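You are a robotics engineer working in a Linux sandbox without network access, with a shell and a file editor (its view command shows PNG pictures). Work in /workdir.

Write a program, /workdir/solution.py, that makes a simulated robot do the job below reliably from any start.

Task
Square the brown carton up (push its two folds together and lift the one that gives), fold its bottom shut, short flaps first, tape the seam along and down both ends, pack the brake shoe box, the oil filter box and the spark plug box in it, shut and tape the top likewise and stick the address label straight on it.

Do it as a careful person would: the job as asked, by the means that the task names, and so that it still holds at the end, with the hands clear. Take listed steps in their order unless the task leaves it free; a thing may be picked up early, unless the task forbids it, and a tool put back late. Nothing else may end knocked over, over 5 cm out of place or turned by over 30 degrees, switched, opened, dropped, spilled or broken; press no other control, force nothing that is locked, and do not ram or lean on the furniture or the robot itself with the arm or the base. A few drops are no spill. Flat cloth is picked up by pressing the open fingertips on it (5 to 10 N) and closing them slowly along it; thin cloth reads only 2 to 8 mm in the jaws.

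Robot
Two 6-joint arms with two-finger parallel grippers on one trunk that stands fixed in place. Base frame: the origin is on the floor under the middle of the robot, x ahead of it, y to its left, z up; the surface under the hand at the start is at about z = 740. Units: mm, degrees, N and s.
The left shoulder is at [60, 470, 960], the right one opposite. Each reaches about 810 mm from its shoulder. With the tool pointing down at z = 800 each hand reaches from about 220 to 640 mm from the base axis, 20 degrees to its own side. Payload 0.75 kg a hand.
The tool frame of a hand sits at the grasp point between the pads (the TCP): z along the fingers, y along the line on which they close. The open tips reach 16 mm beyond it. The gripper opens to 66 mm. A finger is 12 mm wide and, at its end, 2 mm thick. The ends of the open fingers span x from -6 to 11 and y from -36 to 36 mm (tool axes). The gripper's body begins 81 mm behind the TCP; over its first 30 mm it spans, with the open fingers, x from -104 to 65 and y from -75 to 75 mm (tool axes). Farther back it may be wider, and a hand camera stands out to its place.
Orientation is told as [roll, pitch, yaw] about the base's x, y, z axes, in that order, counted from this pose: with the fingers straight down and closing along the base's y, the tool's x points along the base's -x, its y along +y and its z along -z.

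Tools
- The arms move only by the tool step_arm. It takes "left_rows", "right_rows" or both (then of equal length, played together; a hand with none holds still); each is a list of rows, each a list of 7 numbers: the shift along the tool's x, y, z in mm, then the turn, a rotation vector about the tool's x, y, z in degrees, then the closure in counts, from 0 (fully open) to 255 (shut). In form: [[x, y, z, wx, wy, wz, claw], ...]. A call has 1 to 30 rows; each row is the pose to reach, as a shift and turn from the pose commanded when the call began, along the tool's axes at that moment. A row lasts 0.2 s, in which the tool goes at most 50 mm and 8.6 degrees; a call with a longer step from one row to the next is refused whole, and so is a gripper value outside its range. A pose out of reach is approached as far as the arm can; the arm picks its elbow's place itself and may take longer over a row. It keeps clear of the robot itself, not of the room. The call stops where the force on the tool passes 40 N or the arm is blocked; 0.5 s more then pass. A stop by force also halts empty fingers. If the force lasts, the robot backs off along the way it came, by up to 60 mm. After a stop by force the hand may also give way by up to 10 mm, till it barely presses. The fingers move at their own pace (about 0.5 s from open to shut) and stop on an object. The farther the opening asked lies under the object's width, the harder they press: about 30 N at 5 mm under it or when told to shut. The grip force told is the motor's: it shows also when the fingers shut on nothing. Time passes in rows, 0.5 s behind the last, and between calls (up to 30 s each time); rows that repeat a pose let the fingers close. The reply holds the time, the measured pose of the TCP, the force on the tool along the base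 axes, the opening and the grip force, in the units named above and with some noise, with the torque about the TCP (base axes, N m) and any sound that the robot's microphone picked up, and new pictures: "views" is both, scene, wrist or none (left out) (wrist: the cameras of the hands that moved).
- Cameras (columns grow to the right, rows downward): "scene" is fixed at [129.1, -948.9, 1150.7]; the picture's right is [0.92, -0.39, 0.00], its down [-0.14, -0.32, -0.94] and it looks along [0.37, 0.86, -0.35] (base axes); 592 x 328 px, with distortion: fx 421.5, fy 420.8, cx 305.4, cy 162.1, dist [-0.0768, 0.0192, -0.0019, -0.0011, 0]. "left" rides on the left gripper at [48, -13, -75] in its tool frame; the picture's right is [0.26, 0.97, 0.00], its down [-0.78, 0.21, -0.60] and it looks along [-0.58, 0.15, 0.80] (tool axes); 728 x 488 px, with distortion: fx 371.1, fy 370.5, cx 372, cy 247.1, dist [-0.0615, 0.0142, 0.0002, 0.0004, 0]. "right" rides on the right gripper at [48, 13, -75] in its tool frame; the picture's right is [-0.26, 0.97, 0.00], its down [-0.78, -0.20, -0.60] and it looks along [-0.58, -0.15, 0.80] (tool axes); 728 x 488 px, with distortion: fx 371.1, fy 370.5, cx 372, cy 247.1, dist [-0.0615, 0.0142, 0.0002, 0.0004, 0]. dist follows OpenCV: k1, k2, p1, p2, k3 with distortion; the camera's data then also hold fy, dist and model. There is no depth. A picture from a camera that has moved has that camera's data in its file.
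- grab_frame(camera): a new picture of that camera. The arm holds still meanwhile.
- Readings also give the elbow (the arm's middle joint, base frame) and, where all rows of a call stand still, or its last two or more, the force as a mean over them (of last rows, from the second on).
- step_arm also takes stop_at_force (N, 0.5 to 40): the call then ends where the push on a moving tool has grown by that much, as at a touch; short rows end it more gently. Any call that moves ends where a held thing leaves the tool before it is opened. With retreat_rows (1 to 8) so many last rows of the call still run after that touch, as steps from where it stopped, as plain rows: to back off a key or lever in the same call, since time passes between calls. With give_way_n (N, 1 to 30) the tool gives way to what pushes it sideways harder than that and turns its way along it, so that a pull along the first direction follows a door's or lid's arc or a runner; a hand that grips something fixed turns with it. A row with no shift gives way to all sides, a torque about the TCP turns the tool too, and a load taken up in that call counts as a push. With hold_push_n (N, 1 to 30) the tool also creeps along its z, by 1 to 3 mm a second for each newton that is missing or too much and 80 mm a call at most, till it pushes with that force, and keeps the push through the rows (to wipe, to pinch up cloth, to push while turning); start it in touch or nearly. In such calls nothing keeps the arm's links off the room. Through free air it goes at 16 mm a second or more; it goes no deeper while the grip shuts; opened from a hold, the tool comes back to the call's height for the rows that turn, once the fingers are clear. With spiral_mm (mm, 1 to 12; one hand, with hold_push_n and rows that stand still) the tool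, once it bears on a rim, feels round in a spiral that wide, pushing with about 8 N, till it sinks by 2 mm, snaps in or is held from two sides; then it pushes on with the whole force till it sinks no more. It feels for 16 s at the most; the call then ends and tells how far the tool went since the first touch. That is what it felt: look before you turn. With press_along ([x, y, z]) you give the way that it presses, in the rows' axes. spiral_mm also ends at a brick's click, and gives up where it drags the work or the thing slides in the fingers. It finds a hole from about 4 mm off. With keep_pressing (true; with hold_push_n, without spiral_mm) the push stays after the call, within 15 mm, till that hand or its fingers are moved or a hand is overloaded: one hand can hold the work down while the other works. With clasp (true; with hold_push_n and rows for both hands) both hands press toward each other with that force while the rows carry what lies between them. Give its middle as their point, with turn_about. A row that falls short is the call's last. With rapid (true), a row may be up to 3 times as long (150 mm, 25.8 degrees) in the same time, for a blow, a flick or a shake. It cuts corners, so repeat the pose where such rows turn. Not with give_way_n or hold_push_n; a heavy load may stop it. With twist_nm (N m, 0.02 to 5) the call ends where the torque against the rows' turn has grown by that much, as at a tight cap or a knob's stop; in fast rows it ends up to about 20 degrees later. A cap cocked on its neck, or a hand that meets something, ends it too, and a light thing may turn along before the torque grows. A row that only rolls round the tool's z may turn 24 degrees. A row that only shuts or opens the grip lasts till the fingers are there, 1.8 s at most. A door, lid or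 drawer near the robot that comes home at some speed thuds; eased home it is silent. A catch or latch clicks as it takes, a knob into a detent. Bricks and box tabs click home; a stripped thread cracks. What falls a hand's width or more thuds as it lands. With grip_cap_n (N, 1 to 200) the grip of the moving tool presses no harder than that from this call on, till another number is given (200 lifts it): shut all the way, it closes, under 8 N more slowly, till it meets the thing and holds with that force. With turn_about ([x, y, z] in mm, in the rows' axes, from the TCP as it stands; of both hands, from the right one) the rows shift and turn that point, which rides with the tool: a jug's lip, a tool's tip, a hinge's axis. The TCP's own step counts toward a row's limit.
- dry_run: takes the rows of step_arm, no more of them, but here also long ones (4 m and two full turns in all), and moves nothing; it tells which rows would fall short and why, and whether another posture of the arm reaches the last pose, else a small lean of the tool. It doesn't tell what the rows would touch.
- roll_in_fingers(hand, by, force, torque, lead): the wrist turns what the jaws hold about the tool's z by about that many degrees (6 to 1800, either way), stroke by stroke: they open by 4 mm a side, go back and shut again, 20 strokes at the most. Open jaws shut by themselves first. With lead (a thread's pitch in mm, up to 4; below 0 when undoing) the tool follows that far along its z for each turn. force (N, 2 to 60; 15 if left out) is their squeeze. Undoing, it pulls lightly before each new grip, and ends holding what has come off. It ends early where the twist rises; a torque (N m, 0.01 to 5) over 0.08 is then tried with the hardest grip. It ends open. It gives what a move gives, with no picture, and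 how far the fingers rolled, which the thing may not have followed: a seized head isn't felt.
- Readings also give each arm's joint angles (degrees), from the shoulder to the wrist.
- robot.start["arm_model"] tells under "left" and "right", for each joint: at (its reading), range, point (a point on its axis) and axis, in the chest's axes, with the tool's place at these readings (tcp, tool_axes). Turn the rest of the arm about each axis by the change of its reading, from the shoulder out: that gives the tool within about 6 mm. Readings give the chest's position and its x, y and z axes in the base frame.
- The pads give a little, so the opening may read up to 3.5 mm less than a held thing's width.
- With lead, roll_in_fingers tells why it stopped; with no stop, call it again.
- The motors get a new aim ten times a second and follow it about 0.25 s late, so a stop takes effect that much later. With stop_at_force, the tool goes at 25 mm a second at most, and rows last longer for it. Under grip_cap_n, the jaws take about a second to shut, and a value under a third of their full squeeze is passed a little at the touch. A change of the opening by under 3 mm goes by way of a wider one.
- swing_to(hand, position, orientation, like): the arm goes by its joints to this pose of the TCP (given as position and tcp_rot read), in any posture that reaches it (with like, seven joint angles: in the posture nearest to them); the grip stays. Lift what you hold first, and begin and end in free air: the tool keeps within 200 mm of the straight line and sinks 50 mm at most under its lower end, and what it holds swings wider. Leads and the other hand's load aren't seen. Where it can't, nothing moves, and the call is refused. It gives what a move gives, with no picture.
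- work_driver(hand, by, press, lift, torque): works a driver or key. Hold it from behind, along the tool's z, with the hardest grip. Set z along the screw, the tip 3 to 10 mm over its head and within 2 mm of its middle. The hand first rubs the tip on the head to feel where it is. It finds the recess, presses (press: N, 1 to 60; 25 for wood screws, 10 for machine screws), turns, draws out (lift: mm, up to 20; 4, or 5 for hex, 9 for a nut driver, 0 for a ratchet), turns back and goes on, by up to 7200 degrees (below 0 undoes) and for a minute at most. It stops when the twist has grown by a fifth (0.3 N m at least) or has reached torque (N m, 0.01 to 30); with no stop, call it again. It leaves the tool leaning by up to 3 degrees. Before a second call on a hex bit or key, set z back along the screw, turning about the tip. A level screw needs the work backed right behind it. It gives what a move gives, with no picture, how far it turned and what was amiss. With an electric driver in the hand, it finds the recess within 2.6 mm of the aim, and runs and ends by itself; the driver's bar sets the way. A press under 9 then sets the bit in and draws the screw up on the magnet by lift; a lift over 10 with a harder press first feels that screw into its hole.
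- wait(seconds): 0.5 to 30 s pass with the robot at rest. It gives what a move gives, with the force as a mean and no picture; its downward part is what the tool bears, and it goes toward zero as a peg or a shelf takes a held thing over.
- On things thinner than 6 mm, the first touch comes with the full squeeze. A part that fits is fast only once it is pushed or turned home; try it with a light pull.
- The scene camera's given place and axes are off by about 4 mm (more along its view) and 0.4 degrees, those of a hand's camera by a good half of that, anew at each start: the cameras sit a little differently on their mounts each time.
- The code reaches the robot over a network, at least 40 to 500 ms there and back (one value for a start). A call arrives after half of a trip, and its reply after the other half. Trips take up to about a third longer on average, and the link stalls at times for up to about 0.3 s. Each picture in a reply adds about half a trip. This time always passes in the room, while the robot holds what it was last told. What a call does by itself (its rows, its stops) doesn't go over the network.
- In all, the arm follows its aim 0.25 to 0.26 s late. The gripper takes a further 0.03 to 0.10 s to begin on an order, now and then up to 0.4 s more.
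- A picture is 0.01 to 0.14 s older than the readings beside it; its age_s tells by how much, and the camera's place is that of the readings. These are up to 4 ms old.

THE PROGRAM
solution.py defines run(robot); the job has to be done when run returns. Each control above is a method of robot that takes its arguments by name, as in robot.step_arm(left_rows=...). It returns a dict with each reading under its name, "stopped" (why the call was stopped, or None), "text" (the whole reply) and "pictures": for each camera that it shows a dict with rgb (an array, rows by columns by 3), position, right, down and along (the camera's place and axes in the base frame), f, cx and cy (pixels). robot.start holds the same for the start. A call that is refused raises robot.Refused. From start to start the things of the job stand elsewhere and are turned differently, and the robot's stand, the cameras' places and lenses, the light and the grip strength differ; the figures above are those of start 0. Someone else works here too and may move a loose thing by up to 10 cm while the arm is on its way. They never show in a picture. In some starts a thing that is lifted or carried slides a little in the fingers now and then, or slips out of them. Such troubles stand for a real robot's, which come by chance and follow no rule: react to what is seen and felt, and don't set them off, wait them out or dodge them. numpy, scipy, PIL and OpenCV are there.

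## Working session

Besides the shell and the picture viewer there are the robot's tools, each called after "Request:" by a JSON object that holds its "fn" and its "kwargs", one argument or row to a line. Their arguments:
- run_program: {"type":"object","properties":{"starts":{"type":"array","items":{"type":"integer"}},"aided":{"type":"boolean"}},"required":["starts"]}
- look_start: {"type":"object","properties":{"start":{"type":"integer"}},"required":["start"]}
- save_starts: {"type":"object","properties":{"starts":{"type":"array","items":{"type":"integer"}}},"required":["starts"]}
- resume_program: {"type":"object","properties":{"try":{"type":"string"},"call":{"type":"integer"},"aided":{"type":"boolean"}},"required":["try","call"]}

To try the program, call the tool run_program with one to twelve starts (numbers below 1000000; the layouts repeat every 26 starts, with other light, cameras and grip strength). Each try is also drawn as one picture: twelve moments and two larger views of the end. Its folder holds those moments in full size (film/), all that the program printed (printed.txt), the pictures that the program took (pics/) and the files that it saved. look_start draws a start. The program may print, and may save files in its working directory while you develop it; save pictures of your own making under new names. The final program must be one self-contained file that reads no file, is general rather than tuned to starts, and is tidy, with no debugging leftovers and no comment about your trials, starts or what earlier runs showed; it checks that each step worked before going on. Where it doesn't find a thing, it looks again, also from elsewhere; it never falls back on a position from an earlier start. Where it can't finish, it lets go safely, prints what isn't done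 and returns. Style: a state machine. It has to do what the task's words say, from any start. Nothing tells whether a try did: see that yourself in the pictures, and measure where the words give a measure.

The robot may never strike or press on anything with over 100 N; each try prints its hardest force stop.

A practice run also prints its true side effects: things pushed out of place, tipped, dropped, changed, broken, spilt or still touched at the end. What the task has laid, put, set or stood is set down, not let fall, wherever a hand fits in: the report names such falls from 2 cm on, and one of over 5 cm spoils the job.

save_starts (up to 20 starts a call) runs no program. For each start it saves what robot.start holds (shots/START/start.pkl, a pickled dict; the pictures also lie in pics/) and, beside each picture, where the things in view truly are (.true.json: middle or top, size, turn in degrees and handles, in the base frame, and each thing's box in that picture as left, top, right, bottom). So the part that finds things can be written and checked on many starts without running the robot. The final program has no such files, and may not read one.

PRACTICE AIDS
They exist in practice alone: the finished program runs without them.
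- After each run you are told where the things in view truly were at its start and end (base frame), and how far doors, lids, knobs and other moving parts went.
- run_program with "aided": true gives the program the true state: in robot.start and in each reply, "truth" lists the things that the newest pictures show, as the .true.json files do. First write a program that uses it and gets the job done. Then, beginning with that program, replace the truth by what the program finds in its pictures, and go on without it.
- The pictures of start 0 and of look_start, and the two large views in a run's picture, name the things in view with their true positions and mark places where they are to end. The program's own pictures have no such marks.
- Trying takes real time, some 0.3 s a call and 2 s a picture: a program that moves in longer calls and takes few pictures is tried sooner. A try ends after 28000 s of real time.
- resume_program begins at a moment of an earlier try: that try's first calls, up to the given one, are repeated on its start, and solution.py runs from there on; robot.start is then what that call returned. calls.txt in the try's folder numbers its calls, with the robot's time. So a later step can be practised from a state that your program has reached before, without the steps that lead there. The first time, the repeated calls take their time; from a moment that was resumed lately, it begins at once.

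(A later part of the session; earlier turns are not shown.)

```bash
cd /workdir/fin; sed -n 1,330p job.py
```

```text
GUN_NAME, FEEDER_NAME, LABEL_NAME = 'tape gun', 'label feeder', 'address label'
TAPING_SPOT, PACKING_SPOT, SQUARING_SPOT = vec(400, -90), vec(380, -10), vec(410, -170)
TAPING_YAWS, PACKING_YAWS = (-107, -101, -113, -95), (-100, -90, -110)
PATIENCE = 8
LANDING_ERRORS = ((5, 5, 1), (5, -5, -1), (-5, 5, -1), (-5, -5, 1))
SEAM = np.arange(-102.0, 103, 6)
GLANCE_FROM = {'left': vec(-0.25, 0.65, 0.75), 'right': vec(-0.25, -0.65, 0.75)}


def need(condition, otherwise):
    if not condition:
        raise Trouble(otherwise)
    return condition


def effort(steps, carton):
    """What it costs to do these steps with the carton so; infinite if one cannot be done."""
    total = 0.0
    for step in steps:
        total += cost_of(step(carton))
        if total == math.inf:
            break
    return total


class Bench:
    """The robot at its table: where things are, and the moves that the steps of the job have in common."""

    def __init__(self, robot):
        self.body = Body(robot)
        self.eyes, self.arm = Eyes(self.body), self.body.arm
        self.things, self.packed, self.edges, self.carton, self.shunned = {}, {}, [], None, []
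        self.hold, self.gun_home, self.gun_left = USUAL_HOLD.copy(), None, None

    def thing(self, name):
        return self.things.get(name) or self.packed[name].at(self.carton.T @ self.packed[name].T)

    def blocks(self, *without):
        without += tuple(arm.holds for arm in self.arm.values())
        return [b for name in (*self.things, *self.packed) if name not in without for b in self.thing(name).blocks()]

    def planner(self, *without):
        return Planner(self.arm, self.blocks(*without))

    def on_table(self, points):
        """How far points are from the table's edges."""
        return np.min([-apply(inv(edge), points)[..., 0] for edge in self.edges], 0)

    def begin(self, plan, exactly=False):
        """The hands go to the starts of their runs, if need be after the idle ones have made way."""
        blocks = self.blocks() + self.carton.blocks()
        for made_way in (False, True):
            try:
                for hand, run in need(plan, 'the arms find no way to do it').items():
                    self.body.travel(hand, run.q[0], blocks, None if self.arm[hand].holds else run.widths[0])
                return self.body.settle(*plan) if exactly else None
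            except NoWay:
                if made_way:
                    raise
                self.park()

    def free_hands(self):
        return [hand for hand, arm in self.arm.items() if not arm.press.any() and not arm.holds]

    def park(self, but=()):
        for hand in (hand for hand in self.free_hands() if hand not in but):
            self.body.travel(hand, PARK, self.blocks() + self.carton.blocks())

    def views_of(self, target, hands=HANDS, ranges=(330, 280, 390), sides=GLANCE_FROM):
        """Pictures of a place from those of these hands that are free, and from the fixed camera."""
        free, plan = self.free_hands(), {}
        blocks = self.blocks() + self.carton.blocks() + [b for hand in HANDS if hand not in free for b in self.arm[hand].blocks()]
        for hand in (hand for hand in hands if hand in free):
            run = Planner(self.arm, blocks).viewpoint(hand, target, sides[hand], ranges)
            with contextlib.suppress(NoWay):
                if run:
                    self.begin({hand: run})
                    plan[hand] = self.eyes.look(hand)
        return [*plan.values(), self.eyes.look('scene')]

    def glance(self, aside=NO_PUSH, guesses=()):
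        """Looks where the carton is and how it is folded, perhaps as in one of the guesses; gives the pictures."""
        for ranges in ((330, 280, 390), (450, 390, 330)):
            views = self.views_of(self.carton.T[:3, 3] + aside, ranges=ranges)
            carton, fit = find_carton(views, [self.carton, *guesses], solids(self.blocks(*self.packed)))
            if fit.support > 0.45:
                self.carton = carton
                self.watch(views[-1:])
                return views
        raise Trouble('the carton is not to be seen')

    def watch(self, views):
        """Notes the loose things that someone has moved; gives their names."""
        moved = []
        for name in (name for name in (GUN_NAME, FEEDER_NAME, *BOXES) if name in self.things):
            found = strayed(views, self.things[name], solids(self.blocks(name, LABEL_NAME, 'leaflet', *self.packed) + self.carton.blocks()))
            if found:
                self.note(name, found)
                moved.append(name)
        if GUN_NAME in moved:
            self.gun_home = self.gun_left = self.things[GUN_NAME].T
        return moved

    def approach(self, plan):
        """Goes to the start of a plan, and sees that the carton and the other things are still where they were."""
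        with contextlib.suppress(NoWay):
            self.park(but=need(plan, 'the arms find no way to do it'))
        self.begin(plan)
        views, around = [self.eyes.look('scene')], solids(self.blocks(*self.packed))
        _, here = fit_carton(views, self.carton, around)
        if here.support < 0.5:
            carton, there = fit_carton(views, self.carton, around, 130)
            if there.support > max(0.55, here.support + 0.2) and apart(carton.T, self.carton.T)[0] > 15:
                self.carton = carton
                raise Trouble('the carton has been moved')
        for name in self.watch(views):
            raise Trouble(f'the {name} has been moved')

    def search(self, name):
        """Looks for a thing on the table or in the carton, first where it was."""
        thing, around = self.thing(name), solids(self.blocks(name) + self.carton.blocks())
        for target in (thing.T[:3, 3], self.carton.T[:3, 3], vec(380, 250 if name in BOXES else -500, TABLE)):
            views = self.views_of(target, sides={hand: side + EZ for hand, side in GLANCE_FROM.items()})
            if name in BOXES:
                barred = [(self.things[GUN_NAME].T[:3, 3], 200)]
                tries = [find_box(views, box, around, barred) for box in (BOXES[name], *BOXES[name].tumbled())]
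            else:
                tries = [locate(views, thing, around, 130, range(-40, 41, 10))]
            found, fit = max(tries, key=lambda pair: pair[1].count * pair[1].support)
            if fit.support > thing.sure and fit.count > 20:
                return self.note(name, found)
        raise Trouble(f'the {name} is not to be seen')

    def note(self, name, thing):
        self.things.pop(name, None)
        self.packed.pop(name, None)
        if name in BOXES and self.carton.contains(thing.T[:3, 3]):
            self.packed[name] = thing.at(inv(self.carton.T) @ raised(thing.T, max(TABLE + FLOOR - thing.T[2, 3], 0)))
        else:
            self.things[name] = thing
        if name == FEEDER_NAME:
            self.things[LABEL_NAME] = JUTTING_LABEL.at(thing.T)

    def sight(self, name, hand):
        """The hand's camera tells where exactly a thing is; gives the shift from where it was thought to be, or None."""
        before = self.thing(name)
        thing, fit = locate([self.eyes.look(hand)], before, solids(self.blocks(name) + self.carton.blocks()))
        if fit.support < thing.sure or fit.count < 15:
            return None
        self.note(name, thing)
        return thing.T @ inv(before.T)

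    def close_in(self, name, hand, run):
        """Goes to the start of a run that takes hold of a thing, and gives its poses for where the thing proves to be."""
        self.begin({hand: need(run, f'the {name} is out of reach')})
        shift = self.sight(name, hand)
        if shift is None:
            self.search(name)
            raise Trouble(f'the {name} has been moved')
        return shift @ np.array(run.poses)

    def spots(self, carton, near, yaws):
        """Places where the carton would stand clear, with what speaks against each, the best first."""
        blocks, found = self.blocks(*self.packed), []
        for dx, dy, yaw in itertools.product(range(-80, 81, 20), range(-140, 101, 20), yaws):
            there = carton.moved(*(near + (dx, dy)), carton.yaw + wrap(yaw - carton.yaw, 180))
            gap = min(there.gap(blocks), self.on_table(there.T[:3, 3]) - (58 if carton.shear < 15 else 85))
            if gap > 8 and all(np.linalg.norm(there.T[:2, 3] - place) > 25 for place in self.shunned):
                found.append((math.hypot(dx, dy) / 20 + abs(yaw - yaws[0]) / 5 + max(0, 45 - gap) / 5, there))
        return sorted(found, key=lambda pair: pair[0])

    def best_spot(self, carton, steps, near, yaws):
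        """Another place for the carton, where the steps can be done even if it ends a little beside it."""
        others = [pair for pair in self.spots(carton, near, yaws) if (np.array(apart(pair[1].T, self.carton.T)) > (10, 4)).any()]
        tried = ((against + effort(steps, there), there) for against, there in others[:150])
        good, fair = (pair for pair in tried if pair[0] < math.inf), []
        for _ in range(2):
            for cost, there in sorted(itertools.islice(good, 4), key=lambda pair: pair[0]):
                misses = sum(effort(steps, there.but(shifted(there.T, error))) == math.inf for error in LANDING_ERRORS)
                if not misses:
                    return there
                fair.append((cost + 30 * misses, there))
        return min(need(fair, 'there is no place where the arms can work on the carton'), key=lambda pair: pair[0])[1]

    def arrange(self, steps, near, yaws):
        """Slides the carton to where the steps can be done, unless they can be done where it is."""
        for _ in range(3):
            if effort(steps, self.carton) < math.inf:
                return
            self.slide_to(self.best_spot(self.carton, steps, near, yaws))
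        raise Trouble('the carton does not get to where the arms can work on it')

    def sliding(self, goal, pivot, turn):
        """The legs of a slide by way of the pivot, with other walls between the fingertips each quarter turn: plans and ends."""
        planner, start = self.planner(*self.packed), self.carton
        handy = np.interp(pivot.T[1, 3], (-250, -110), (63, 45)) - start.yaw
        cuts = [(abs(wrap(step, 90)), handy + step) for step in range(-540, 541, 15) if 14 < (handy + step) * np.sign(turn) < abs(turn) - 14]
        stops = [(off, cut, start.moved(*pivot.T[:2, 3], start.yaw + cut)) for off, cut in (*cuts, (50, 0), (50, turn))]
        stops = sorted([*stops, (1, turn, goal)], key=lambda stop: (stop[0], -abs(stop[1])))

        @functools.cache
        def onward(carton, turned):
            for _, cut, there in stops:
                if abs(cut - turned) < 104 and (there is goal or carton is start or abs(cut) > abs(turned) + 20):
                    plan = planner.slide(carton, *there.T[:2, 3], cut - turned)
                    if plan and (there is goal or onward(there, cut)):
                        return [(plan, there)] + ([] if there is goal else onward(there, cut))
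            return None

        return onward(start, 0)

    def slide_to(self, goal):
        turn = wrap(goal.yaw - self.carton.yaw)
        roomy = sorted(self.spots(self.carton, TAPING_SPOT, [0])[:24], key=lambda pair: 2 * pair[0] - self.swing_room(pair[1]))
        pivots = [there for _, there in roomy[::2]] + [self.carton, goal] if abs(turn) > 28 else [goal]
        turns_tried = [turn, turn - math.copysign(360, turn)] if abs(turn) > 150 else [turn]
        ways = filter(None, (self.sliding(goal, pivot, turn) for pivot in pivots for turn in turns_tried))
        legs = min(itertools.islice(ways, 2), key=lambda legs: sum(cost_of(plan) for plan, _ in legs), default=None)
        self.shunned = [] if legs else [*self.shunned, goal.T[:2, 3]]
        for plan, there in need(legs, 'there is no way to slide the carton to its place'):
            self.approach(plan)
            count = len(plan['left'].poses)
            self.body.play(plan, 1, 2, speed=5)
            self.body.play(plan, 3, count - 3)
            self.carton = there
            self.body.play(plan, count - 2, count - 1)
        self.glance()

    def swing_room(self, carton):
        """How much room the carton has to turn where it stands, as far as that matters."""
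        column = carton.T[:3, 3] * (1, 1, 0) + np.outer((770, 810, 850), EZ)
        return distances(column, [*self.blocks(*self.packed), ROBOT_STAND], 165, -np.inf).min()

    def tipping(self, end, goal):
        """The best way to bring one end of the carton up, if it can be done ending at the goal: the plan and the path."""
        planner, best = self.planner(), (math.inf, None, None)
        here, there = (*self.carton.T[:2, 3], 0), (*goal.T[:2, 3], wrap(goal.yaw - self.carton.yaw, 180))
        others = [(x, y, wrap(yaw - self.carton.yaw, 180)) for yaw in (90, 78, 102) for y in (-110, -170, -50) for x in (370, 330, 410, 450)]
        for count, via in enumerate((here, there, *others)):
            for height, to in itertools.product((14, 44), (there, via)):
                against = height / 3 + 25 * (to != there)
                for path in tippings(self.carton, end, via, to, height):
                    plan = planner.carry(path) if against + 20 < best[0] else None
                    best = min(best, (against + cost_of(plan), plan, path), key=lambda option: option[0])
            if best[0] < 45 + 3 * count:
                break
        return best[1:]

    def tip_over(self, end, steps, near, yaws):
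        """Lifts the carton, turns it with that end up and sets it down where the steps can be done."""
        here = (*self.carton.T[:2, 3], 0)
        turned = next(tippings(self.carton, end, here, here))[-1].over_table()
        plan, path = self.tipping(end, self.best_spot(turned, steps, near, yaws))
        if not plan:
            self.slide_to(self.best_spot(self.carton, [], TAPING_SPOT - (30, 20), [-90]))
            raise Trouble('the carton could not be lifted where it stood')
        self.approach(plan)
        count = len(plan['left'].poses)
        self.body.play(plan, 1, 2, speed=4, hold=2)
        self.body.play(plan, 3, count - 4, speed=10)
        self.carton = path[-1].over_table()
        self.body.play(plan, count - 3, count - 1, speed=4)
        self.glance()
        need(end * self.carton.T[2, 1] > 0.9, 'the carton has not come to stand on its end')

    def free_places(self, name, ys, best):
        """Places for a box on the table, well clear of all else; with their costs and the box's rim at each."""
        places, _, rim = footprints(self.thing(name), range(230, 561, 20), ys, range(0, 180, 30), raised(np.eye(4), TABLE + 3))
        rim = rim + TABLE * EZ
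        gap = distances(rim, self.blocks(name) + self.carton.blocks() + [ROBOT_STAND], 70, -np.inf).min(1)
        keep = (self.on_table(rim).min(1) > 20) & (gap > 25)
        return places[keep], ((70 - gap) / 6 + np.linalg.norm(places[:, :2, 3] - best, axis=1) / 40)[keep], rim[keep]

    def move_box(self, name, places, costs):
        """Takes a box from above and sets it down at the best of these places, or else where both hands reach it."""
        box = self.thing(name)
        for places, costs in ((places, costs), self.free_places(name, range(-10, 200, 15), (300, 150))[:2]):
            tried = [(*self.planner(name).shift_box(hand, box, places, costs, self.carton), hand) for hand in HANDS]
            _, pick, put, hand = min(tried, key=lambda option: option[0])
            if pick:
                break
        need(pick, f'there is no way to bring the {name} to its place')
        pick.widths[0] = OPEN
        arm, (over, at, up) = self.arm[hand], self.close_in(name, hand, pick)
        self.body.move({hand: blend(at, over, 0.4)}, widths={hand: pick.widths[1]})
        self.body.settle(hand)
        self.body.move({hand: at}, speed=5)
        box = self.thing(name)
        need(abs(self.body.grip(hand, SHUT) - box.size[1]) < 7, f'the fingers have missed the {name}')
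        held = box.at(inv(pick.grip))
        arm.holds, arm.held, arm.load = name, held.blocks(), (0.1, 10 * EZ)
        try:
            self.body.move({hand: up})
            self.begin({hand: put})
            need(arm.width > box.size[1] - 7, f'the {name} has slipped out of the fingers')
            self.body.move({hand: put.poses[1]})
            self.body.settle(hand)
            self.body.move({hand: put.poses[2]}, speed=5)
        except Trouble:
            if arm.width > box.size[1] - 7:
                self.body.move({hand: raised(arm.goal, 20)})
                self.body.travel(hand, pick.q[2], self.blocks() + self.carton.blocks())
                self.body.move({hand: [up, raised(at, 2)]})
            raise
        landed = put.poses[2] @ held.T
        self.note(name, box.at(pose((*landed[:2, 3], TABLE + (landed[2, 3] > TABLE + 20) * (landed[2, 3] - TABLE - 3)), rz(heading(landed[:3, 0])))))
        arm.empty()
        self.body.grip(hand, put.widths[2])
        self.body.move({hand: put.poses[0]})
        self.body.grip(hand, OPEN)
        if self.sight(name, hand) is None:
            self.search(name)

    def set_aside(self):
        """Boxes that lie where the carton or the hands will be are moved away."""
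        zones = [(TAPING_SPOT, 175), (PACKING_SPOT, 185)]
        if self.carton.shear < 60:
            zones += [(apply(self.carton.T, (-235, 0, 0))[:2], 105), (SQUARING_SPOT + (0, 235), 105)]

        def freedom(points):
            return np.min([np.linalg.norm(points[..., :2] - middle, axis=-1) - radius for middle, radius in zones], 0)

        for name in (name for name in BOXES if name in self.things):
            for _ in range(2):
                if freedom(self.things[name].rim()).min() < 0:
                    places, costs, rim = self.free_places(name, range(150, 451, 20), (360, 280))
                    free = freedom(rim).min(1)
                    self.move_box(name, places[free > 10], (costs + np.maximum(50 - free, 0) / 10)[free > 10])
```

```bash
cd /workdir/fin; sed -n 330,620p job.py
```

```text
                    self.move_box(name, places[free > 10], (costs + np.maximum(50 - free, 0) / 10)[free > 10])

    def take_gun(self):
        arm = self.arm['right']
        pick = self.planner(GUN_NAME).pick_gun(self.things[GUN_NAME].T)
        if pick:
            pick.widths[0] = OPEN
        over, at, *lift, tilted = self.close_in(GUN_NAME, 'right', pick)
        self.body.move({'right': blend(at, over, 0.5)}, widths={'right': 54})
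        self.body.settle('right')
        self.body.move({'right': at}, speed=6)
        need(16 < self.body.grip('right', SHUT) < 28, 'the fingers have missed the tape gun')
        found = self.things.pop(GUN_NAME).T
        if apart(found, self.gun_left)[0] > 22:
            self.gun_home = found
        arm.holds, arm.load = GUN_NAME, (0.25, 0 * EZ)
        self.body.move({'right': lift}, speed=10)
        arm.load, self.hold = (0.46, 110 * EZ), np.append(USUAL_HOLD[:3], (USUAL_HOLD[3] - 8, 0))
        self.see_gun((8, 0.6, 5, 10, 5))
        need((np.abs(self.hold - USUAL_HOLD)[:3] < (25, 10, 14)).all(), 'the tape gun has slid in the fingers')
        # The gun keeps its slant as the hand tilts on, which brings the handle in line with the fingers.
        more = np.clip(USUAL_HOLD[3] - self.hold[3], 0, 16)
        self.body.move({'right': blend(lift[-1], tilted, more / 16)}, speed=10)
        self.hold[3] += more

    def see_gun(self, doubt=(5, 0.6, 3, 3, 4)):
        """The right hand's camera tells how the gun sits in the fingers."""
        arm = self.arm['right']
        need(arm.width > 14, 'the tape gun has slipped out of the fingers')
        found, fit = fit_hold(self.eyes.look('right'), arm.actual, arm.width, self.hold, doubt)
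        if fit.support > 0.22:
            self.hold = found
        arm.held, arm.point = GUN.at(gun_in_hand(self.hold)).blocks(), apply(gun_in_hand(self.hold), ROLLER)

    def carry_gun(self, goal):
        blocks = self.carton.blocks() + self.arm['left'].blocks()
        run = need(self.planner().carry_gun(goal, self.hold, blocks), 'there is no way for the tape gun')
        self.body.move({'right': run.poses}, speed=16, turn=5)
        self.body.settle('right')
        self.see_gun((5, 0.6, 3, 7, 4))

    def lay_gun(self):
        arm, planner = self.arm['right'], self.planner()

        def laying(start=None):
            homes = (shifted(self.gun_home, by) for by in ((0, 0, 0), (0, 0, 12), (0, 0, -12), (0, 25, 0), (0, -25, 0)))
            runs = filter(None, (planner.lay_gun(home, self.hold, start) for home in homes))
            return need(next(runs, None), 'there is no way to lay the tape gun down')

        self.carry_gun(laying().poses[0])
        run = laying(arm.q)
        self.body.move({'right': run.poses[:2]})
        arm.load = (0.25, 0 * EZ)
        self.body.move({'right': run.poses[2:]}, speed=10)
        self.leave_gun()

    def leave_gun(self):
        """The right hand comes away from the gun, which lies on the table, and sees where it is."""
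        arm = self.arm['right']
        arm.empty()
        self.things[GUN_NAME] = GUN.at(self.gun_home)
        self.body.grip('right', OPEN)
        self.body.move({'right': raised(arm.goal, 80)}, speed=12)
        if self.sight(GUN_NAME, 'right') is None:
            self.search(GUN_NAME)
        self.gun_left = self.things[GUN_NAME].T

    def lift_off(self, hand, height=30.0):
        """The hand stops pushing and rises, toward its shoulder if it does not reach straight up."""
        arm = self.arm[hand]
        self.body.move(press={hand: NO_PUSH})
        inward = unit((arm.shoulder - arm.goal)[:3, 3] * (1, 1, 0))
        for share in (0, 0.5, 1, -0.5):
            with contextlib.suppress(NoWay):
                return self.body.move({hand: pose(height * (EZ + share * inward)) @ arm.goal})

    def feel_table(self, plan):
        """Each hand, over the table at its run's second pose, touches it; the run is raised or lowered to suit."""
        poses = {hand: run.poses[1] for hand, run in plan.items()}

        def height(T):
            return apply(T, np.array(list(itertools.product((-1.5, 8.5), (-2, 2), [15]))))[:, 2].min() - TABLE

        for depth in (4, 8, 12):
            self.body.move({hand: raised(T, -height(T) - depth) for hand, T in poses.items()}, speed=2, hold=1)
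            if all(self.arm[hand].lag()[2] > 2 for hand in plan):
                break
        for hand, run in plan.items():
            level = height(self.arm[hand].actual)
            run.poses = [raised(T, level) for T in run.poses]


class Job(Bench):
    """The state machine. Each state does one step, checks it and gives the next; after trouble it is entered again."""

    def __init__(self, robot):
        super().__init__(robot)
        self.taped_walls, self.bare, self.squeeze = {BOTTOM: set(), TOP: set()}, {BOTTOM: SEAM, TOP: SEAM}, 22.0
        self.label_grip, self.label_place, self.labelled, self.pinch_short = None, None, False, 0
        self.troubles = collections.Counter()

    @property
    def end(self):
        return TOP if self.carton.T[2, 1] > 0 else BOTTOM

    def survey(self):
        views = []
        self.body.travel('right', PARK, UNSEEN, OPEN)
        for hand in HANDS:
            for q in SURVEY[hand]:
                self.body.travel(hand, vec(*q), UNSEEN, OPEN)
                views.append(self.eyes.look(hand))
            self.body.travel(hand, PARK, UNSEEN)
        views.append(self.eyes.look('scene'))
        self.eyes.learn_cameras(views)
        flat = FLAT.at(pose((*thickest(views, 'card', TABLE + 8, 240), TABLE), rz(-60)))
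        things = {'carton': locate(views[-1:], flat, (), 80, range(-90, 90, 10), 12)[0]}
        self.eyes.calibrate(views, things, (70, 45, 25, 14), 14)
        things[GUN_NAME], things[FEEDER_NAME] = find_gun(views)[0], find_feeder(views)[0]
        for name, box in BOXES.items():
            things[name] = find_box(views, box, (), [(things[GUN_NAME].T[:3, 3], 200)])[0]
        need(self.eyes.calibrate(views, things, (20, 12, 8, 5, 3, 3), 7) > 0.55, 'the pictures do not agree')
        self.carton = Carton(things.pop('carton').T).over_table()
        self.things, self.edges = things, find_table(views)
        things[LABEL_NAME] = JUTTING_LABEL.at(things[FEEDER_NAME].T)
        things['leaflet'] = find_leaflet(views, self.blocks() + self.carton.blocks())
        for name in (GUN_NAME, FEEDER_NAME, *BOXES):
            if locate(views, things[name])[1].support < things[name].sure:
                self.search(name)
        self.gun_home = self.gun_left = things[GUN_NAME].T
        return self.make_room

    def make_room(self):
        self.set_aside()
        return self.square

    def square(self):
        for good_enough in (30, 45, 60, 90):
            if self.carton.shear > 15 or not self.drag_flat(good_enough):
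                break
        plan = self.planner().square(self.carton, self.squeeze)
        self.approach(plan)
        self.body.play(plan, 1, 1, speed=6)
        if self.carton.shear < 15:
            self.feel_table(plan)
        self.body.play(plan, 1, 2, speed=5)
        flat = self.span()
        self.body.play(plan, 3, 4, speed=5, hold=3)
        self.body.play(plan, 5, 5, speed=5)
        if self.carton.shear < 10 and flat - self.span() < 6:
            self.body.move({hand: run.poses[3] for hand, run in plan.items()}, {hand: run.pushes[5] for hand, run in plan.items()})
            self.body.move({hand: run.poses[0] for hand, run in plan.items()}, dict.fromkeys(HANDS, NO_PUSH))
            self.squeeze = min(self.squeeze + 2.5, 27)
            raise Trouble('the carton has not opened')
        self.body.play(plan, 6, 14, speed=7, hold=5)
        self.body.play(plan, 15, 19, speed=8)
        self.carton = Carton(pose(self.carton.wall('front')[:3, 3], rz(self.carton.yaw)) @ pose(75 * EZ), 86).over_table()
        self.glance()
        need(self.carton.shear > 76, 'the carton has not stayed square')
        return self.stand

    def span(self):
        """The distance between the fingertips of the two hands."""
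        return np.linalg.norm(np.subtract(*(apply(arm.actual, (-1.5, 0, 15)) for arm in self.arm.values())))

    def drag_flat(self, good_enough):
        """Draws the flat carton toward a better place for squaring it up; tells whether there was one."""
        planner = self.planner()
        now = cost_of(planner.square(self.carton)) + abs(self.carton.yaw + 93) / 2
        if now < good_enough:
            return False
        try:
            goal = self.best_spot(self.carton.moved(*SQUARING_SPOT, -93), [planner.square], SQUARING_SPOT, (-93, -87, -99))
        except Trouble:
            return False
        if now < 1.3 * cost_of(planner.square(goal)) + 10:
            return False
        here, turn = self.carton.T[:2, 3], wrap(goal.yaw - self.carton.yaw)
        shift = goal.T[:2, 3] - here
        legs = [(*(here + shift * (x, y)), share * turn) for x in (1, 0.5) for y in (1, 0.5, 0) for share in (1, 0.5, 0)]
        legs.sort(key=lambda leg: np.linalg.norm(goal.T[:2, 3] - leg[:2]) + 4 * abs(turn - leg[2]))
        plan, leg = next(((plan, leg) for leg in legs for plan in [planner.drag(self.carton, *leg, self.on_table)] if plan), (None, None))
        self.approach(plan)
        count = len(plan['right'].poses)
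        self.body.play(plan, 1, 1, speed=4, hold=2)
        self.body.play(plan, 2, count - 2, speed=7)
        self.body.catch_up(*plan)
        self.carton = self.carton.moved(leg[0], leg[1], self.carton.yaw + leg[2])
        self.body.move(press=dict.fromkeys(plan, NO_PUSH))
        self.body.play(plan, count - 1, count - 1)
        self.glance()
        return True

    def tacked(self, end):
        """Whether the long flaps stay down."""
        return min(self.carton.flaps[side, end] for side in LONG_SIDES) > 80

    def strip_start(self, carton, end):
        """Where the next strip begins: a little before the first bare place that it can cover."""
        bare = self.bare[end] * (seam(carton)[:3, 0] @ carton.T[:3, 0])
        return float(np.clip(min(bare[bare > -25], default=100) - 35, -55, 45))

    def taping(self, end):
        """The steps that the next strip of tape takes, the cheapest to plan first."""
        with_gun, planner = self.planner(GUN_NAME, *self.packed), self.planner(*self.packed)
        return [lambda k: with_gun.tape(k.folded(SIDES, end, 90), self.strip_start(k, end), self.hold),
                lambda k: with_gun.brace(k.folded(SIDES, end, 90)),
                planner.hold if self.tacked(end) else lambda k: planner.long_flaps(k.folded(SHORT_SIDES, end, 88), end)]

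    def shutting(self, end):
        return self.taping(end) + [lambda k: self.planner(*self.packed).short_flaps(k, end)]

    def stand(self):
        if self.carton.T[2, 1] > -0.9:
            self.tip_over(BOTTOM, self.shutting(BOTTOM), TAPING_SPOT, TAPING_YAWS)
        return self.fold_short

    def fold_short(self):
        end = self.end
        self.arrange(self.shutting(end), TAPING_SPOT, TAPING_YAWS)
        plan = self.planner(*self.packed).short_flaps(self.carton, end)
        self.approach(plan)
        self.body.play(plan, 1, 4, speed=7)
        self.carton = self.carton.but(flaps={(side, end): max(self.carton.flaps[side, end], 35) for side in SHORT_SIDES})
        self.body.play(plan, 5, 7, speed=7)
        self.carton = self.carton.folded(SHORT_SIDES, end, 88)
        with contextlib.suppress(Stopped):
            self.body.play(plan, 8, 8, widths=dict.fromkeys(HANDS, 17), speed=7, hold=2)
        pinched = max(arm.width for arm in self.arm.values()) < 30
        with contextlib.suppress(Stopped):
            self.body.move({h: run.poses[7] for h, run in plan.items()}, dict.fromkeys(HANDS, NO_PUSH), dict.fromkeys(HANDS, OPEN), speed=7)
        self.body.move({h: [run.poses[6], raised(run.poses[6], 30)] for h, run in plan.items()}, dict.fromkeys(HANDS, NO_PUSH), speed=10)
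        self.glance()
        need(pinched, 'a short flap has not been folded far enough')
        return self.fold_long

    def fold_long(self):
        end = self.end
        self.arrange(self.taping(end), TAPING_SPOT, TAPING_YAWS)
        plan = self.planner(*self.packed).long_flaps(self.carton.folded(SHORT_SIDES, end, 88), end)
        self.approach(plan)
        self.body.play(plan, 1, 4, speed=6)
        if max(arm.lag() @ -unit(arm.press) for arm in self.arm.values()) > 22:
            self.fails(self.fold_long, 'a short flap stands in the way')
            self.let_go()
            self.glance()
            return self.fold_short
        self.body.play(plan, 5, 7, speed=6)
        self.carton = self.carton.folded(SIDES, end, 90)
        need(max(arm.lag()[2] for arm in self.arm.values()) < 12, 'the long flaps do not lie flat')
        self.lift_off('right', 60)
        self.glance()
        return self.tape

    def tape(self):
        """One strip, from the top over the edge that faces the right hand and down that wall."""
        end = self.end
        if not self.arm['left'].press.any():
            self.arrange(self.taping(end), TAPING_SPOT, TAPING_YAWS)
            plan = self.planner(*self.packed).hold(self.carton)
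            self.approach(plan)
            self.body.play(plan, 1, 2, speed=5)
        face, first = seam(self.carton), self.strip_start(self.carton, end)
        stages = strip(first)

        def roll(stage, play=None, braced=False, **how):
            """Plays a stage; the gun's play in the fingers changes to `play` on the way."""
            poses, pushes = [], []
            plays = np.linspace(self.hold[4], self.hold[4] if play is None else play, len(stage))
            for (x, z, lean, down, inward), self.hold[4] in zip(stage, plays):
                poses.append(gun_on(face, x, z, lean) @ inv(gun_in_hand(self.hold)))
                pushes.append(-down * EZ - inward * face[:3, 0])
            against = {'left': [-push - 0.3 * np.linalg.norm(push) * EZ for push in pushes]} if braced else {}
            self.body.move({'right': poses}, {'right': pushes, **against}, **how)

        self.take_gun()
        self.carry_gun(need(self.planner(*self.packed).tape(self.carton, first, self.hold), 'the tape gun does not reach the seam')['right'].poses[0])
        roll(stages['hover'])
        hanging, arm = self.hold[4], self.arm['right']
        roll(stages['land'], PLAY_ON_TOP, speed=4, turn=2)
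        for x, z, *rest in stages['along']:
            self.see_gun()
            resting = apply(inv(face) @ arm.actual, arm.point)[2]
            roll([(x, np.clip(resting, z - 8, z + 4), *rest)], speed=4)
        roll(stages['over'], hanging, speed=4, turn=2)
        self.see_gun()
        roll(stages['round'], speed=3)
        self.lift_off('left')
        brace = self.planner(*self.packed).brace(self.carton)
        self.begin(brace)
        self.body.play(brace, 1, 1, speed=5)
```

```bash
cd /workdir/fin; sed -n 620,871p job.py
```

```text
        self.body.play(brace, 1, 1, speed=5)
        roll(stages['against'], PLAY_ON_WALL, True, speed=3, turn=2)
        if arm.lag()[2] > 5:
            roll(OFF_THE_EDGE, braced=True, speed=4)
        self.see_gun()
        roll(stages['down'], braced=True, speed=3)
        roll(stages['cut'], braced=True, speed=4, turn=2)
        self.body.move(press=dict.fromkeys(HANDS, NO_PUSH))
        roll(stages['away'], speed=6)
        self.body.play(brace, 0, 0)
        self.lay_gun()
        return self.check_tape

    def check_tape(self):
        if self.arm['right'].holds:
            self.lay_gun()
        end, near = self.end, self.carton.facing('right', SHORT_SIDES)
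        self.carton, *guesses = (self.carton.folded(LONG_SIDES, end, angle) for angle in (44, 90, 10))
        views = self.glance(seam(self.carton)[:3, :3] @ vec(70, 0, 20), guesses)
        if not self.tacked(end):
            return self.fold_long
        face = seam(self.carton)
        ahead = round(face[:3, 0] @ self.carton.T[:3, 0])
        self.bare[end] = self.bare[end][~tape_at(views, face, np.outer(ahead * self.bare[end], EX))]
        if tape_at(views, face, vec(113.5, 0, 0) - np.outer((12, 20, 28, 36), EZ)).all() and not (ahead * self.bare[end] > -25).any():
            self.taped_walls[end].add(near)
        else:
            self.fails(self.tape, 'the strip of tape is not complete')
            return self.tape
        if len(self.bare[end]):
            self.taped_walls[end] = {near}
        return self.turn if len(self.taped_walls[end]) == 1 else self.flip if end == BOTTOM else self.take_label

    def turn(self):
        """Half a turn brings the other end of the seam round to the right hand."""
        done = self.taped_walls[self.end]
        if self.carton.facing('right', SHORT_SIDES) in done or abs(wrap(self.carton.yaw - TAPING_YAWS[0], 180)) > 40:
            yaw = TAPING_YAWS[0] + 180 * ('right' in done)
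            self.slide_to(self.best_spot(self.carton.moved(*self.carton.T[:2, 3], yaw), self.taping(self.end), TAPING_SPOT, TAPING_YAWS))
            return self.turn
        return self.tape

    def packing(self):
        """The steps that packing takes: getting at the boxes that are still outside, and into the carton."""
        def fetch(name, carton):
            return next(self.planner(name, *self.packed).pick_box('left', self.thing(name), carton.folded(LONG_SIDES, TOP, -32)), None)

        planner = self.planner(*self.packed)
        return [planner.reach_inside, *[functools.partial(fetch, name) for name in BOXES if name not in self.packed], planner.spread]

    def flip(self):
        if self.carton.T[2, 1] < 0.9:
            self.tip_over(TOP, self.packing(), PACKING_SPOT, PACKING_YAWS)
        return self.spread

    def spread(self):
        self.arrange(self.packing(), PACKING_SPOT, PACKING_YAWS)
        plan = self.planner(*self.packed).spread(self.carton)
        self.approach(plan)
        self.body.play(plan, 1, 6, speed=6, hold=2)
        self.body.play(plan, 7, 9)
        self.carton = self.carton.folded(LONG_SIDES, TOP, -32)
        self.glance()
        need(max(self.carton.flaps[side, TOP] for side in LONG_SIDES) < -18, 'the long flaps have not stayed apart')
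        return self.pack

    def pack(self):
        for name in BOXES:
            box = self.thing(name)
            rim = apply(inv(seam(self.carton)), box.rim())
            if name not in self.packed or room_in_carton(rim, box.T[2, 3] + box.size[2])[1].min() < -4:
                self.arrange(self.packing()[:-1], PACKING_SPOT, PACKING_YAWS)
                others = [self.thing(mate) for mate in self.packed if mate != name]
                self.move_box(name, *places_in(self.carton, name, self.thing(name), others))
                return self.pack
        return self.fold_short

    def laying(self, carton, hand, grip):
        """The best way to lay the label, held so, on one half of the top: the plan and the place."""
        planner = self.planner(LABEL_NAME, *self.packed)
        places = [seam(carton) @ pose(0 * EX, rz(180 * (hand == 'right'))) @ pose((-20, side, 0)) for side in (-27, 27)]
        return min(((planner.lay_label(hand, place, grip, carton), place) for place in places), key=lambda pair: cost_of(pair[0]))

    def pinching(self, carton, label):
        """The best way to take the label so that it can be laid: the plan and the grip."""
        planner, best = self.planner(LABEL_NAME, *self.packed), (math.inf, None, None)
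        for grip, hand in itertools.product(itertools.product((0, -15, 15, -30, 30), (1, -1)), HANDS):
            pinch = planner.pinch_label(hand, label, grip, carton)
            if cost_of(pinch) < best[0]:
                best = min(best, (pinch.cost + cost_of(self.laying(carton, hand, grip)[0]), {hand: pinch}, grip), key=lambda option: option[0])
        return best[1:]

    def see_label(self):
        """Where the label lies on its feeder, and its frame for a pinch that keeps the fingertips off the feeder."""
        around = solids(self.carton.blocks())
        for _ in range(2):
            feeder = self.things[FEEDER_NAME].T
            views = self.views_of(apply(feeder @ LABEL, (-30, 0, 0)), ['left'], (220, 280, 340), {'left': vec(-0.5, 0.3, 0.8)})
            label, fit = locate(views[:1], FLAT_LABEL.at(feeder @ LABEL), around, 28, range(-15, 16, 5), 4)
            if fit.support > 0.5:
                body, fit = locate(views[:1], FEEDER_BODY.at(feeder), around + label.shape())
                self.note(FEEDER_NAME, FEEDER.at(body.T if fit.support > body.sure else feeder))
                pushed_in = apply(inv(self.things[FEEDER_NAME].T @ LABEL), label.T[:3, 3])[0]
                return label, label.T @ pose(-np.clip(pushed_in - 8 + self.pinch_short, self.pinch_short, 12) * EX)
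            self.search(FEEDER_NAME)
        raise Trouble('the label is not to be seen on its feeder')

    def take_label(self):
        if any(arm.holds for arm in self.arm.values()):
            return self.stick_label
        label, pinched = self.see_label()
        if not self.pinching(self.carton, pinched)[0]:
            self.arrange([lambda k: self.pinching(k, pinched)[0]], TAPING_SPOT - (0, 40), (*PACKING_YAWS, -80))
            return self.take_label
        plan, self.label_grip = self.pinching(self.carton, pinched)
        self.approach(plan)
        hand, = plan
        self.body.play(plan, 1, 1)
        self.body.settle(hand)
        self.body.play(plan, 2, 2, speed=4)
        if self.body.grip(hand, SHUT) > 4.8:
            self.body.grip(hand, plan[hand].widths[0])
            self.body.move({hand: plan[hand].poses[1::-1]}, speed=5)
            self.pinch_short += 4
            raise Trouble('the fingers have caught the feeder')
        self.arm[hand].holds, self.arm[hand].held = LABEL_NAME, [part((-35, 42), (-30, 30), (15, 110))]
        self.body.play(plan, 3, 5, speed=5)
        lifted = block(plan[hand].poses[5] @ inv(plan[hand].poses[2]) @ label.T, (-80, 80), (-60, 60), (-35, 15))
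        _, fit = locate([self.eyes.look('scene')], label, solids([*self.carton.blocks(), lifted]))
        if fit.support > 0.75 and fit.count > 20:
            self.arm[hand].empty()
            raise Trouble('the label has stayed on its feeder')
        return self.stick_label

    def stick_label(self):
        hand = next((hand for hand in HANDS if self.arm[hand].holds), None)
        if not hand:
            return self.press_label
        plan, self.label_place = self.laying(self.carton, hand, self.label_grip)
        mate = other(hand)
        bring, press = ({h: need(plan, 'there is no way to lay the label')[h]} for h in (hand, mate))
        self.approach(bring)
        self.body.play(bring, 1, 1, speed=5)
        self.arm[hand].empty()
        self.things.pop(LABEL_NAME, None)
        self.body.grip(hand, 12)
        self.body.travel(mate, plan[mate].q[1], self.blocks() + self.carton.blocks(), SHUT)
        self.body.settle(mate)
        self.body.play(press, 2, 3, speed=5)
        self.body.play(bring, 3, 5, speed=4)
        self.body.play(press, 4, 5)
        return self.press_label

    def press_label(self):
        self.park()
        for x in (-14, -44, 45):
            dab = self.planner().dab(apply(self.label_place, (x, 0, 0)), self.carton)
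            self.begin(dab)
            self.body.play(dab, 1, 4, speed=5)
        views = self.glance()
        label, fit = locate(views, FLAT_LABEL.at(self.label_place), (), 40, range(-20, 21, 5), 5)
        if fit.support < 0.3 and self.troubles['press_label'] % 2:
            self.fails(self.press_label, 'the label is not on the carton')
            return self.take_label
        self.label_place = label.T if fit.support > 0.3 else self.label_place
        need(fit.support > 0.5, 'the label is not to be seen flat on the carton')
        self.labelled = abs(wrap(heading(label.T[:3, 0]) - self.carton.yaw, 180)) < 10
        return self.finish

    def finish(self):
        off, turned = apart(self.things[GUN_NAME].T, self.gun_home)
        if off > 35 or turned > 20:
            self.fails(self.finish, 'the tape gun is not at its place')
            self.take_gun()
            self.lay_gun()
            return self.finish
        self.park()

    def let_go(self):
        """Ends all pushes, draws the hands back and puts down what they hold."""
        right = self.arm['right']
        dropped = right.holds == GUN_NAME and right.width < 14
        for arm in self.arm.values():
            if arm.holds not in (GUN_NAME, LABEL_NAME) or arm is right and dropped:
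                arm.empty()
        if dropped:
            self.things[GUN_NAME] = GUN.at(self.gun_home)
        self.body.move(press=dict.fromkeys(HANDS, NO_PUSH))
        for hand, arm in self.arm.items():
            with contextlib.suppress(Trouble):
                if not arm.holds and arm.width > 5:
                    self.body.grip(hand, min(arm.width + 12, OPEN))
                self.body.move({hand: [raised(arm.goal, 6) @ pose(-8 * EZ), raised(arm.goal, 45) @ pose(-20 * EZ)]})
        if dropped:
            self.leave_gun()
        elif right.holds == GUN_NAME:
            self.see_gun((8, 0.6, 5, 10, 5))
            self.lay_gun()

    def fails(self, state, why):
        """Counts a state's troubles; too many end the job."""
        print(f'{state.__name__}: {why}')
        self.troubles[state.__name__] += 1

    def recover(self, state):
        """After trouble the hands let go and the carton is looked at; gives the state to go on with."""
        for _ in range(3):
            try:
                self.let_go()
                break
            except Exception as why:
                print(f'letting go: {why}')
            if state not in (self.survey, self.fold_long, self.tape):
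                self.glance()
            if state not in (self.survey, self.pack):
                self.set_aside()
        return self.check_tape if state in (self.fold_long, self.tape) else state

    def undone(self):
        """What is still to do."""
        done = {'squaring the carton up': self.carton and self.carton.shear > 76,
                'shutting and taping the bottom': len(self.taped_walls[BOTTOM]) == 2,
                **{f'packing the {name}': name in self.packed for name in BOXES},
                'shutting and taping the top': len(self.taped_walls[TOP]) == 2, 'sticking the label on straight': self.labelled}
        return [step for step, is_done in done.items() if not is_done]

    def run(self, state):
        visits = collections.Counter()
        while state and self.troubles[state.__name__] < PATIENCE and visits[state.__name__] < 4 * PATIENCE + 8:
            visits[state.__name__] += 1
            # A step that has gone wrong more than once is planned a little differently each time.
            for arm in self.arm.values():
                arm.whim = float(np.clip(self.troubles[state.__name__] - 1, 0, 3))
            try:
                state = self.enter(state)
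            except Exception as why:
                self.fails(state, why)
                state = self.recover(state)
        if state and self.carton:
                self.let_go()
                self.park()
        print('Not done: ' + ', '.join(self.undone()) if self.undone() else 'The carton is packed, taped and labelled.')

    def enter(self, state):
        return state()


def run(robot):
    job = Job(robot)
    job.run(job.survey)
```

```bash
cd /workdir/fin; grep -n "def " way.py; sed -n '/def spread/,/def tape/p' way.py; sed -n '/def pick_box/,$p' way.py; cat ../dev/t_tmp.py | head -30
```

```text
3:def tip_at(at, z, y, point=TIP):
9:def leaning(R, about_x=(0,), about_y=(0,)):
13:def one_finger(R, toward, width):
19:def seam(carton):
25:def gun_on(face, x, z, lean=64.0):
30:def gun_tipped(home, pitch, height, short):
35:def label_grip(label, x, z, grip):
40:def tippings(carton, end, via, goal, height=14.0):
62:def strip(first):
76:    def __init__(self, arms, blocks):
79:    def together(self, **keys):
87:    def passes(self, cartons, margin=8.0):
91:    def path(self, carton, x, y, turn, stride):
103:    def viewpoint(self, hand, target, side, ranges, spread=35.0):
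112:    def drag(self, carton, x, y, turn, on_table):
118:        def keys(spot):
131:    def square(self, carton, squeeze=22.0):
138:        def left(outward=0.0, height=0.0, push=0.0, tipped=0.0):
141:        def right(angle, outward=0.0, height=0.0, push=0.0, tilt=0.0):
154:        def left_run(y, way, yaw):
163:        def right_run(y):
173:    def carry(self, path):
182:            def key(carton, side, off, push=0.0):
196:    def slide(self, carton, x, y, turn):
202:        def keys(side, aside):
203:            def key(k, off, push=0.0):
218:    def short_flaps(self, carton, end):
226:            def key(at, blocks, width=OPEN, straight=0, **more):
231:            def rest(angle):
244:    def holding(self, carton, height, push=0.0):
252:    def long_flaps(self, carton, end):
260:        def key(hand, stage, off, push=0.0):
279:    def hold(self, carton):
282:    def brace(self, carton):
288:    def spread(self, carton):
294:            def key(angle, off, push=0.0, height=0.0):
305:    def tape(self, carton, first, hold):
311:    def carry_gun(self, goal, hold, blocks=()):
323:    def pick_gun(self, home):
329:    def lay_gun(self, home, hold, start=None):
331:        def key(short, pitch, height):
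338:    def pinch_label(self, hand, label, grip, carton):
342:    def lay_label(self, hand, place, grip, carton):
351:    def dab(self, at, carton):
357:    def reach_inside(self, carton):
365:    def pick_box(self, hand, box, carton):
379:    def shift_box(self, hand, box, places, costs, carton):
396:def footprints(box, xs, ys, yaws, frame):
408:def room_in_carton(rim, top):
414:def places_in(carton, name, box, packed):
    def spread(self, carton):
        """The long top flaps are bent outward, to make room for the hand."""
        keys = {}
        for hand, along in zip(HANDS, (-1, 1)):
            side, ahead = carton.facing(hand, LONG_SIDES), along * seam(carton)[:3, 0]

            def key(angle, off, push=0.0, height=0.0):
                stage = carton.folded(LONG_SIDES, TOP, angle)
                flap = stage.flap(side, TOP)
                at = apply(flap, (0, 58, -1.5 - off)) - 5 * ahead + height * EZ
                return pointing(at, self.blocks + stage.blocks((side, TOP)), -EZ - 0.9 * ahead, 35, push=push * flap[:3, 2])

            first = max(carton.flaps[long, TOP] for long in LONG_SIDES)
            keys[hand] = [key(first, 16, height=50), key(first, 16), key(first, 1),
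                          *[key(angle, 1, 5) for angle in np.linspace(first, -75, 5)[1:]], key(-45, 1), key(-25, 10), key(-25, 10, height=70)]
        return self.together(**keys)

    def tape(self, carton, first, hold):
    def pick_box(self, hand, box, carton):
        """The runs that can take a box from above, the upright grips first; each knows the hand's pose on the box as `grip`."""
        blocks, width, spare = self.blocks + carton.blocks(), min(box.size[1] + 16, OPEN), box.size[0] / 2 - 22
        turns_of_box = (0, 180, 90, 270) if box.size[0] == box.size[1] else (0, 180)
        for (roll, along), pitch, yaw in itertools.product(((0, 0), (0, spare), (0, -spare), (12, 0), (-12, 0)), (0, -10, 10, -20, 20, -30, 30), turns_of_box):
            tips = pose(0 * EX, rz(yaw)) @ pose((along, 0, box.size[2] - min(18, box.size[2] - 8) + abs(roll) / 4), DOWN)
            hand_on = pose(0 * EX, ry(pitch)) @ pose(-TIP)
            cost = (pitch / 25) ** 2 + abs(along) / 8 + abs(roll) / 3
            at = box.T @ tips @ pose(0 * EX, rx(roll)) @ hand_on
            run = choose(self.arm[hand], [Key(raised(at, s * carton.rise(box.T)), blocks, cost, width, False) for s in (1, 0, 1)])
            if run:
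                run.grip = tips @ hand_on
                yield run

    def shift_box(self, hand, box, places, costs, carton):
        """The grip on a box and the place for it that go best together: their cost, and runs to pick it up and set it down."""
        arm, blocks, best = self.arm[hand], self.blocks + carton.blocks(), (math.inf, None, None)
        rolls = (0, -6, 6, -12, 12)
        places = np.concatenate([places @ pose(box.size[1] / 2 * abs(math.radians(roll)) * EZ, rx(roll)) for roll in rolls])
        costs = np.concatenate([costs + (roll / 7) ** 2 for roll in rolls])
        for pick in sorted(self.pick_box(hand, box, carton), key=cost_of):
            if pick.cost + min(costs, default=0) > best[0]:
                break
            _, poses, cost = Key(places @ pick.grip, blocks, costs, box.size[1] + 8, False).options(arm)
            for T, spent in zip(poses[:6], cost):
                put = choose(arm, [Key(raised(T, s * carton.rise(T)), blocks, width=box.size[1] + 8, touch=False) for s in (1, 0.5, 0)])
                if put and pick.cost + put.cost + spent < best[0]:
                    best = (pick.cost + put.cost + spent, pick, put)
        return best


def footprints(box, xs, ys, yaws, frame):
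    """Frames for a box on a grid in a frame, and points round its foot in each."""
    local = np.array([pose((x, y, 0), rz(yaw)) for yaw in yaws for x in xs for y in ys])
    rim = box.at(np.eye(4)).rim()
    return frame @ local, local[:, :2, 3], rim @ local[:, :3, :3].transpose(0, 2, 1) + local[:, None, :3, 3]


# Where each box goes: along and across the carton, and whether it lies on the first box.
PACKING = {'brake shoe box': (35, 0, False), 'oil filter box': (28, 8, False), 'spark plug box': (23, 0, True)}
FLOOR = 7.0


def room_in_carton(rim, top):
    """How far a box's rim, in the seam's frame, is from the long walls and from where the short flaps sweep."""
    swept = math.sqrt(max(FLAP ** 2 - (TABLE + FLOOR + 95 - top) ** 2, 0))
    return 75.5 - np.abs(rim[..., 1]).max(-1), LONG / 2 - swept - np.abs(rim[..., 0]).max(-1)


def places_in(carton, name, box, packed):
    """Where a box can go in the carton, on its floor or on a box that is large enough, and what each place costs."""
    face, found = seam(carton), []
    for under in [None] + [mate for mate in packed if min(mate.size[:2] - box.size[:2]) > 10]:
        level = under.T[2, 3] + under.size[2] if under else TABLE + FLOOR
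        frame = raised(face, level + 3 - face[2, 3])
        places, at, rim = footprints(box, range(-60, 61, 2), range(-45, 46, 5), range(0, 180, 30), frame)
        side, ends = room_in_carton(rim, level + box.size[2])
        keep = (side > 4) & (ends > 2)
        points = apply(frame, rim[keep])
        gap = distances(points, [b for mate in packed if mate is not under for b in mate.blocks()], 20, -np.inf).min(1)
        if under:
            gap = np.minimum(gap, 8 + (under.size[:2] / 2 - np.abs(apply(inv(under.T), points)[..., :2])).min((1, 2)))
        *best, stacked = PACKING[name]
        cost = np.linalg.norm((np.abs(at[keep]) - best) * (1.5, 0.2), axis=1) + (np.maximum(12 - np.minimum(gap, side[keep]), 0) / 3) ** 2
        found.append((places[keep][gap > 4], cost[gap > 4] + 20 * (stacked != bool(under))))
    return [np.concatenate(part) for part in zip(*found)]
exec(open('/workdir/dev/dck.py').read().split("if __name__")[0])
import sys
def info(p):
    if not p: return '     -      '
    T=p['left'].poses[3]; return f"{p['left'].cost:3.0f}+{p['right'].cost:3.0f}@{wrap(heading(T[:3,2])-K.yaw):3.0f} "
for seed,ys in ((116,(-130,-145,-160,-175)),(147,(-190,-210,-230,-250,-270,-290))):
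    J=pickle.load(open(f'/tmp/dj/{seed}_fail.pkl','rb'))
    for a in J.arm.values(): a.whim=0
    P=J.planner(); blocks=J.blocks(); t=time.time()
    for yaw in (-99,-93,-87):
        for y in ys:
            row=[]
            for x in (315,330,345,360,380,400):
                K=k=J.carton.moved(x,y,yaw)
                row.append(info(P.square(k)))
            print(seed,yaw,y,' '.join(row),flush=True)
    print(time.time()-t)
```

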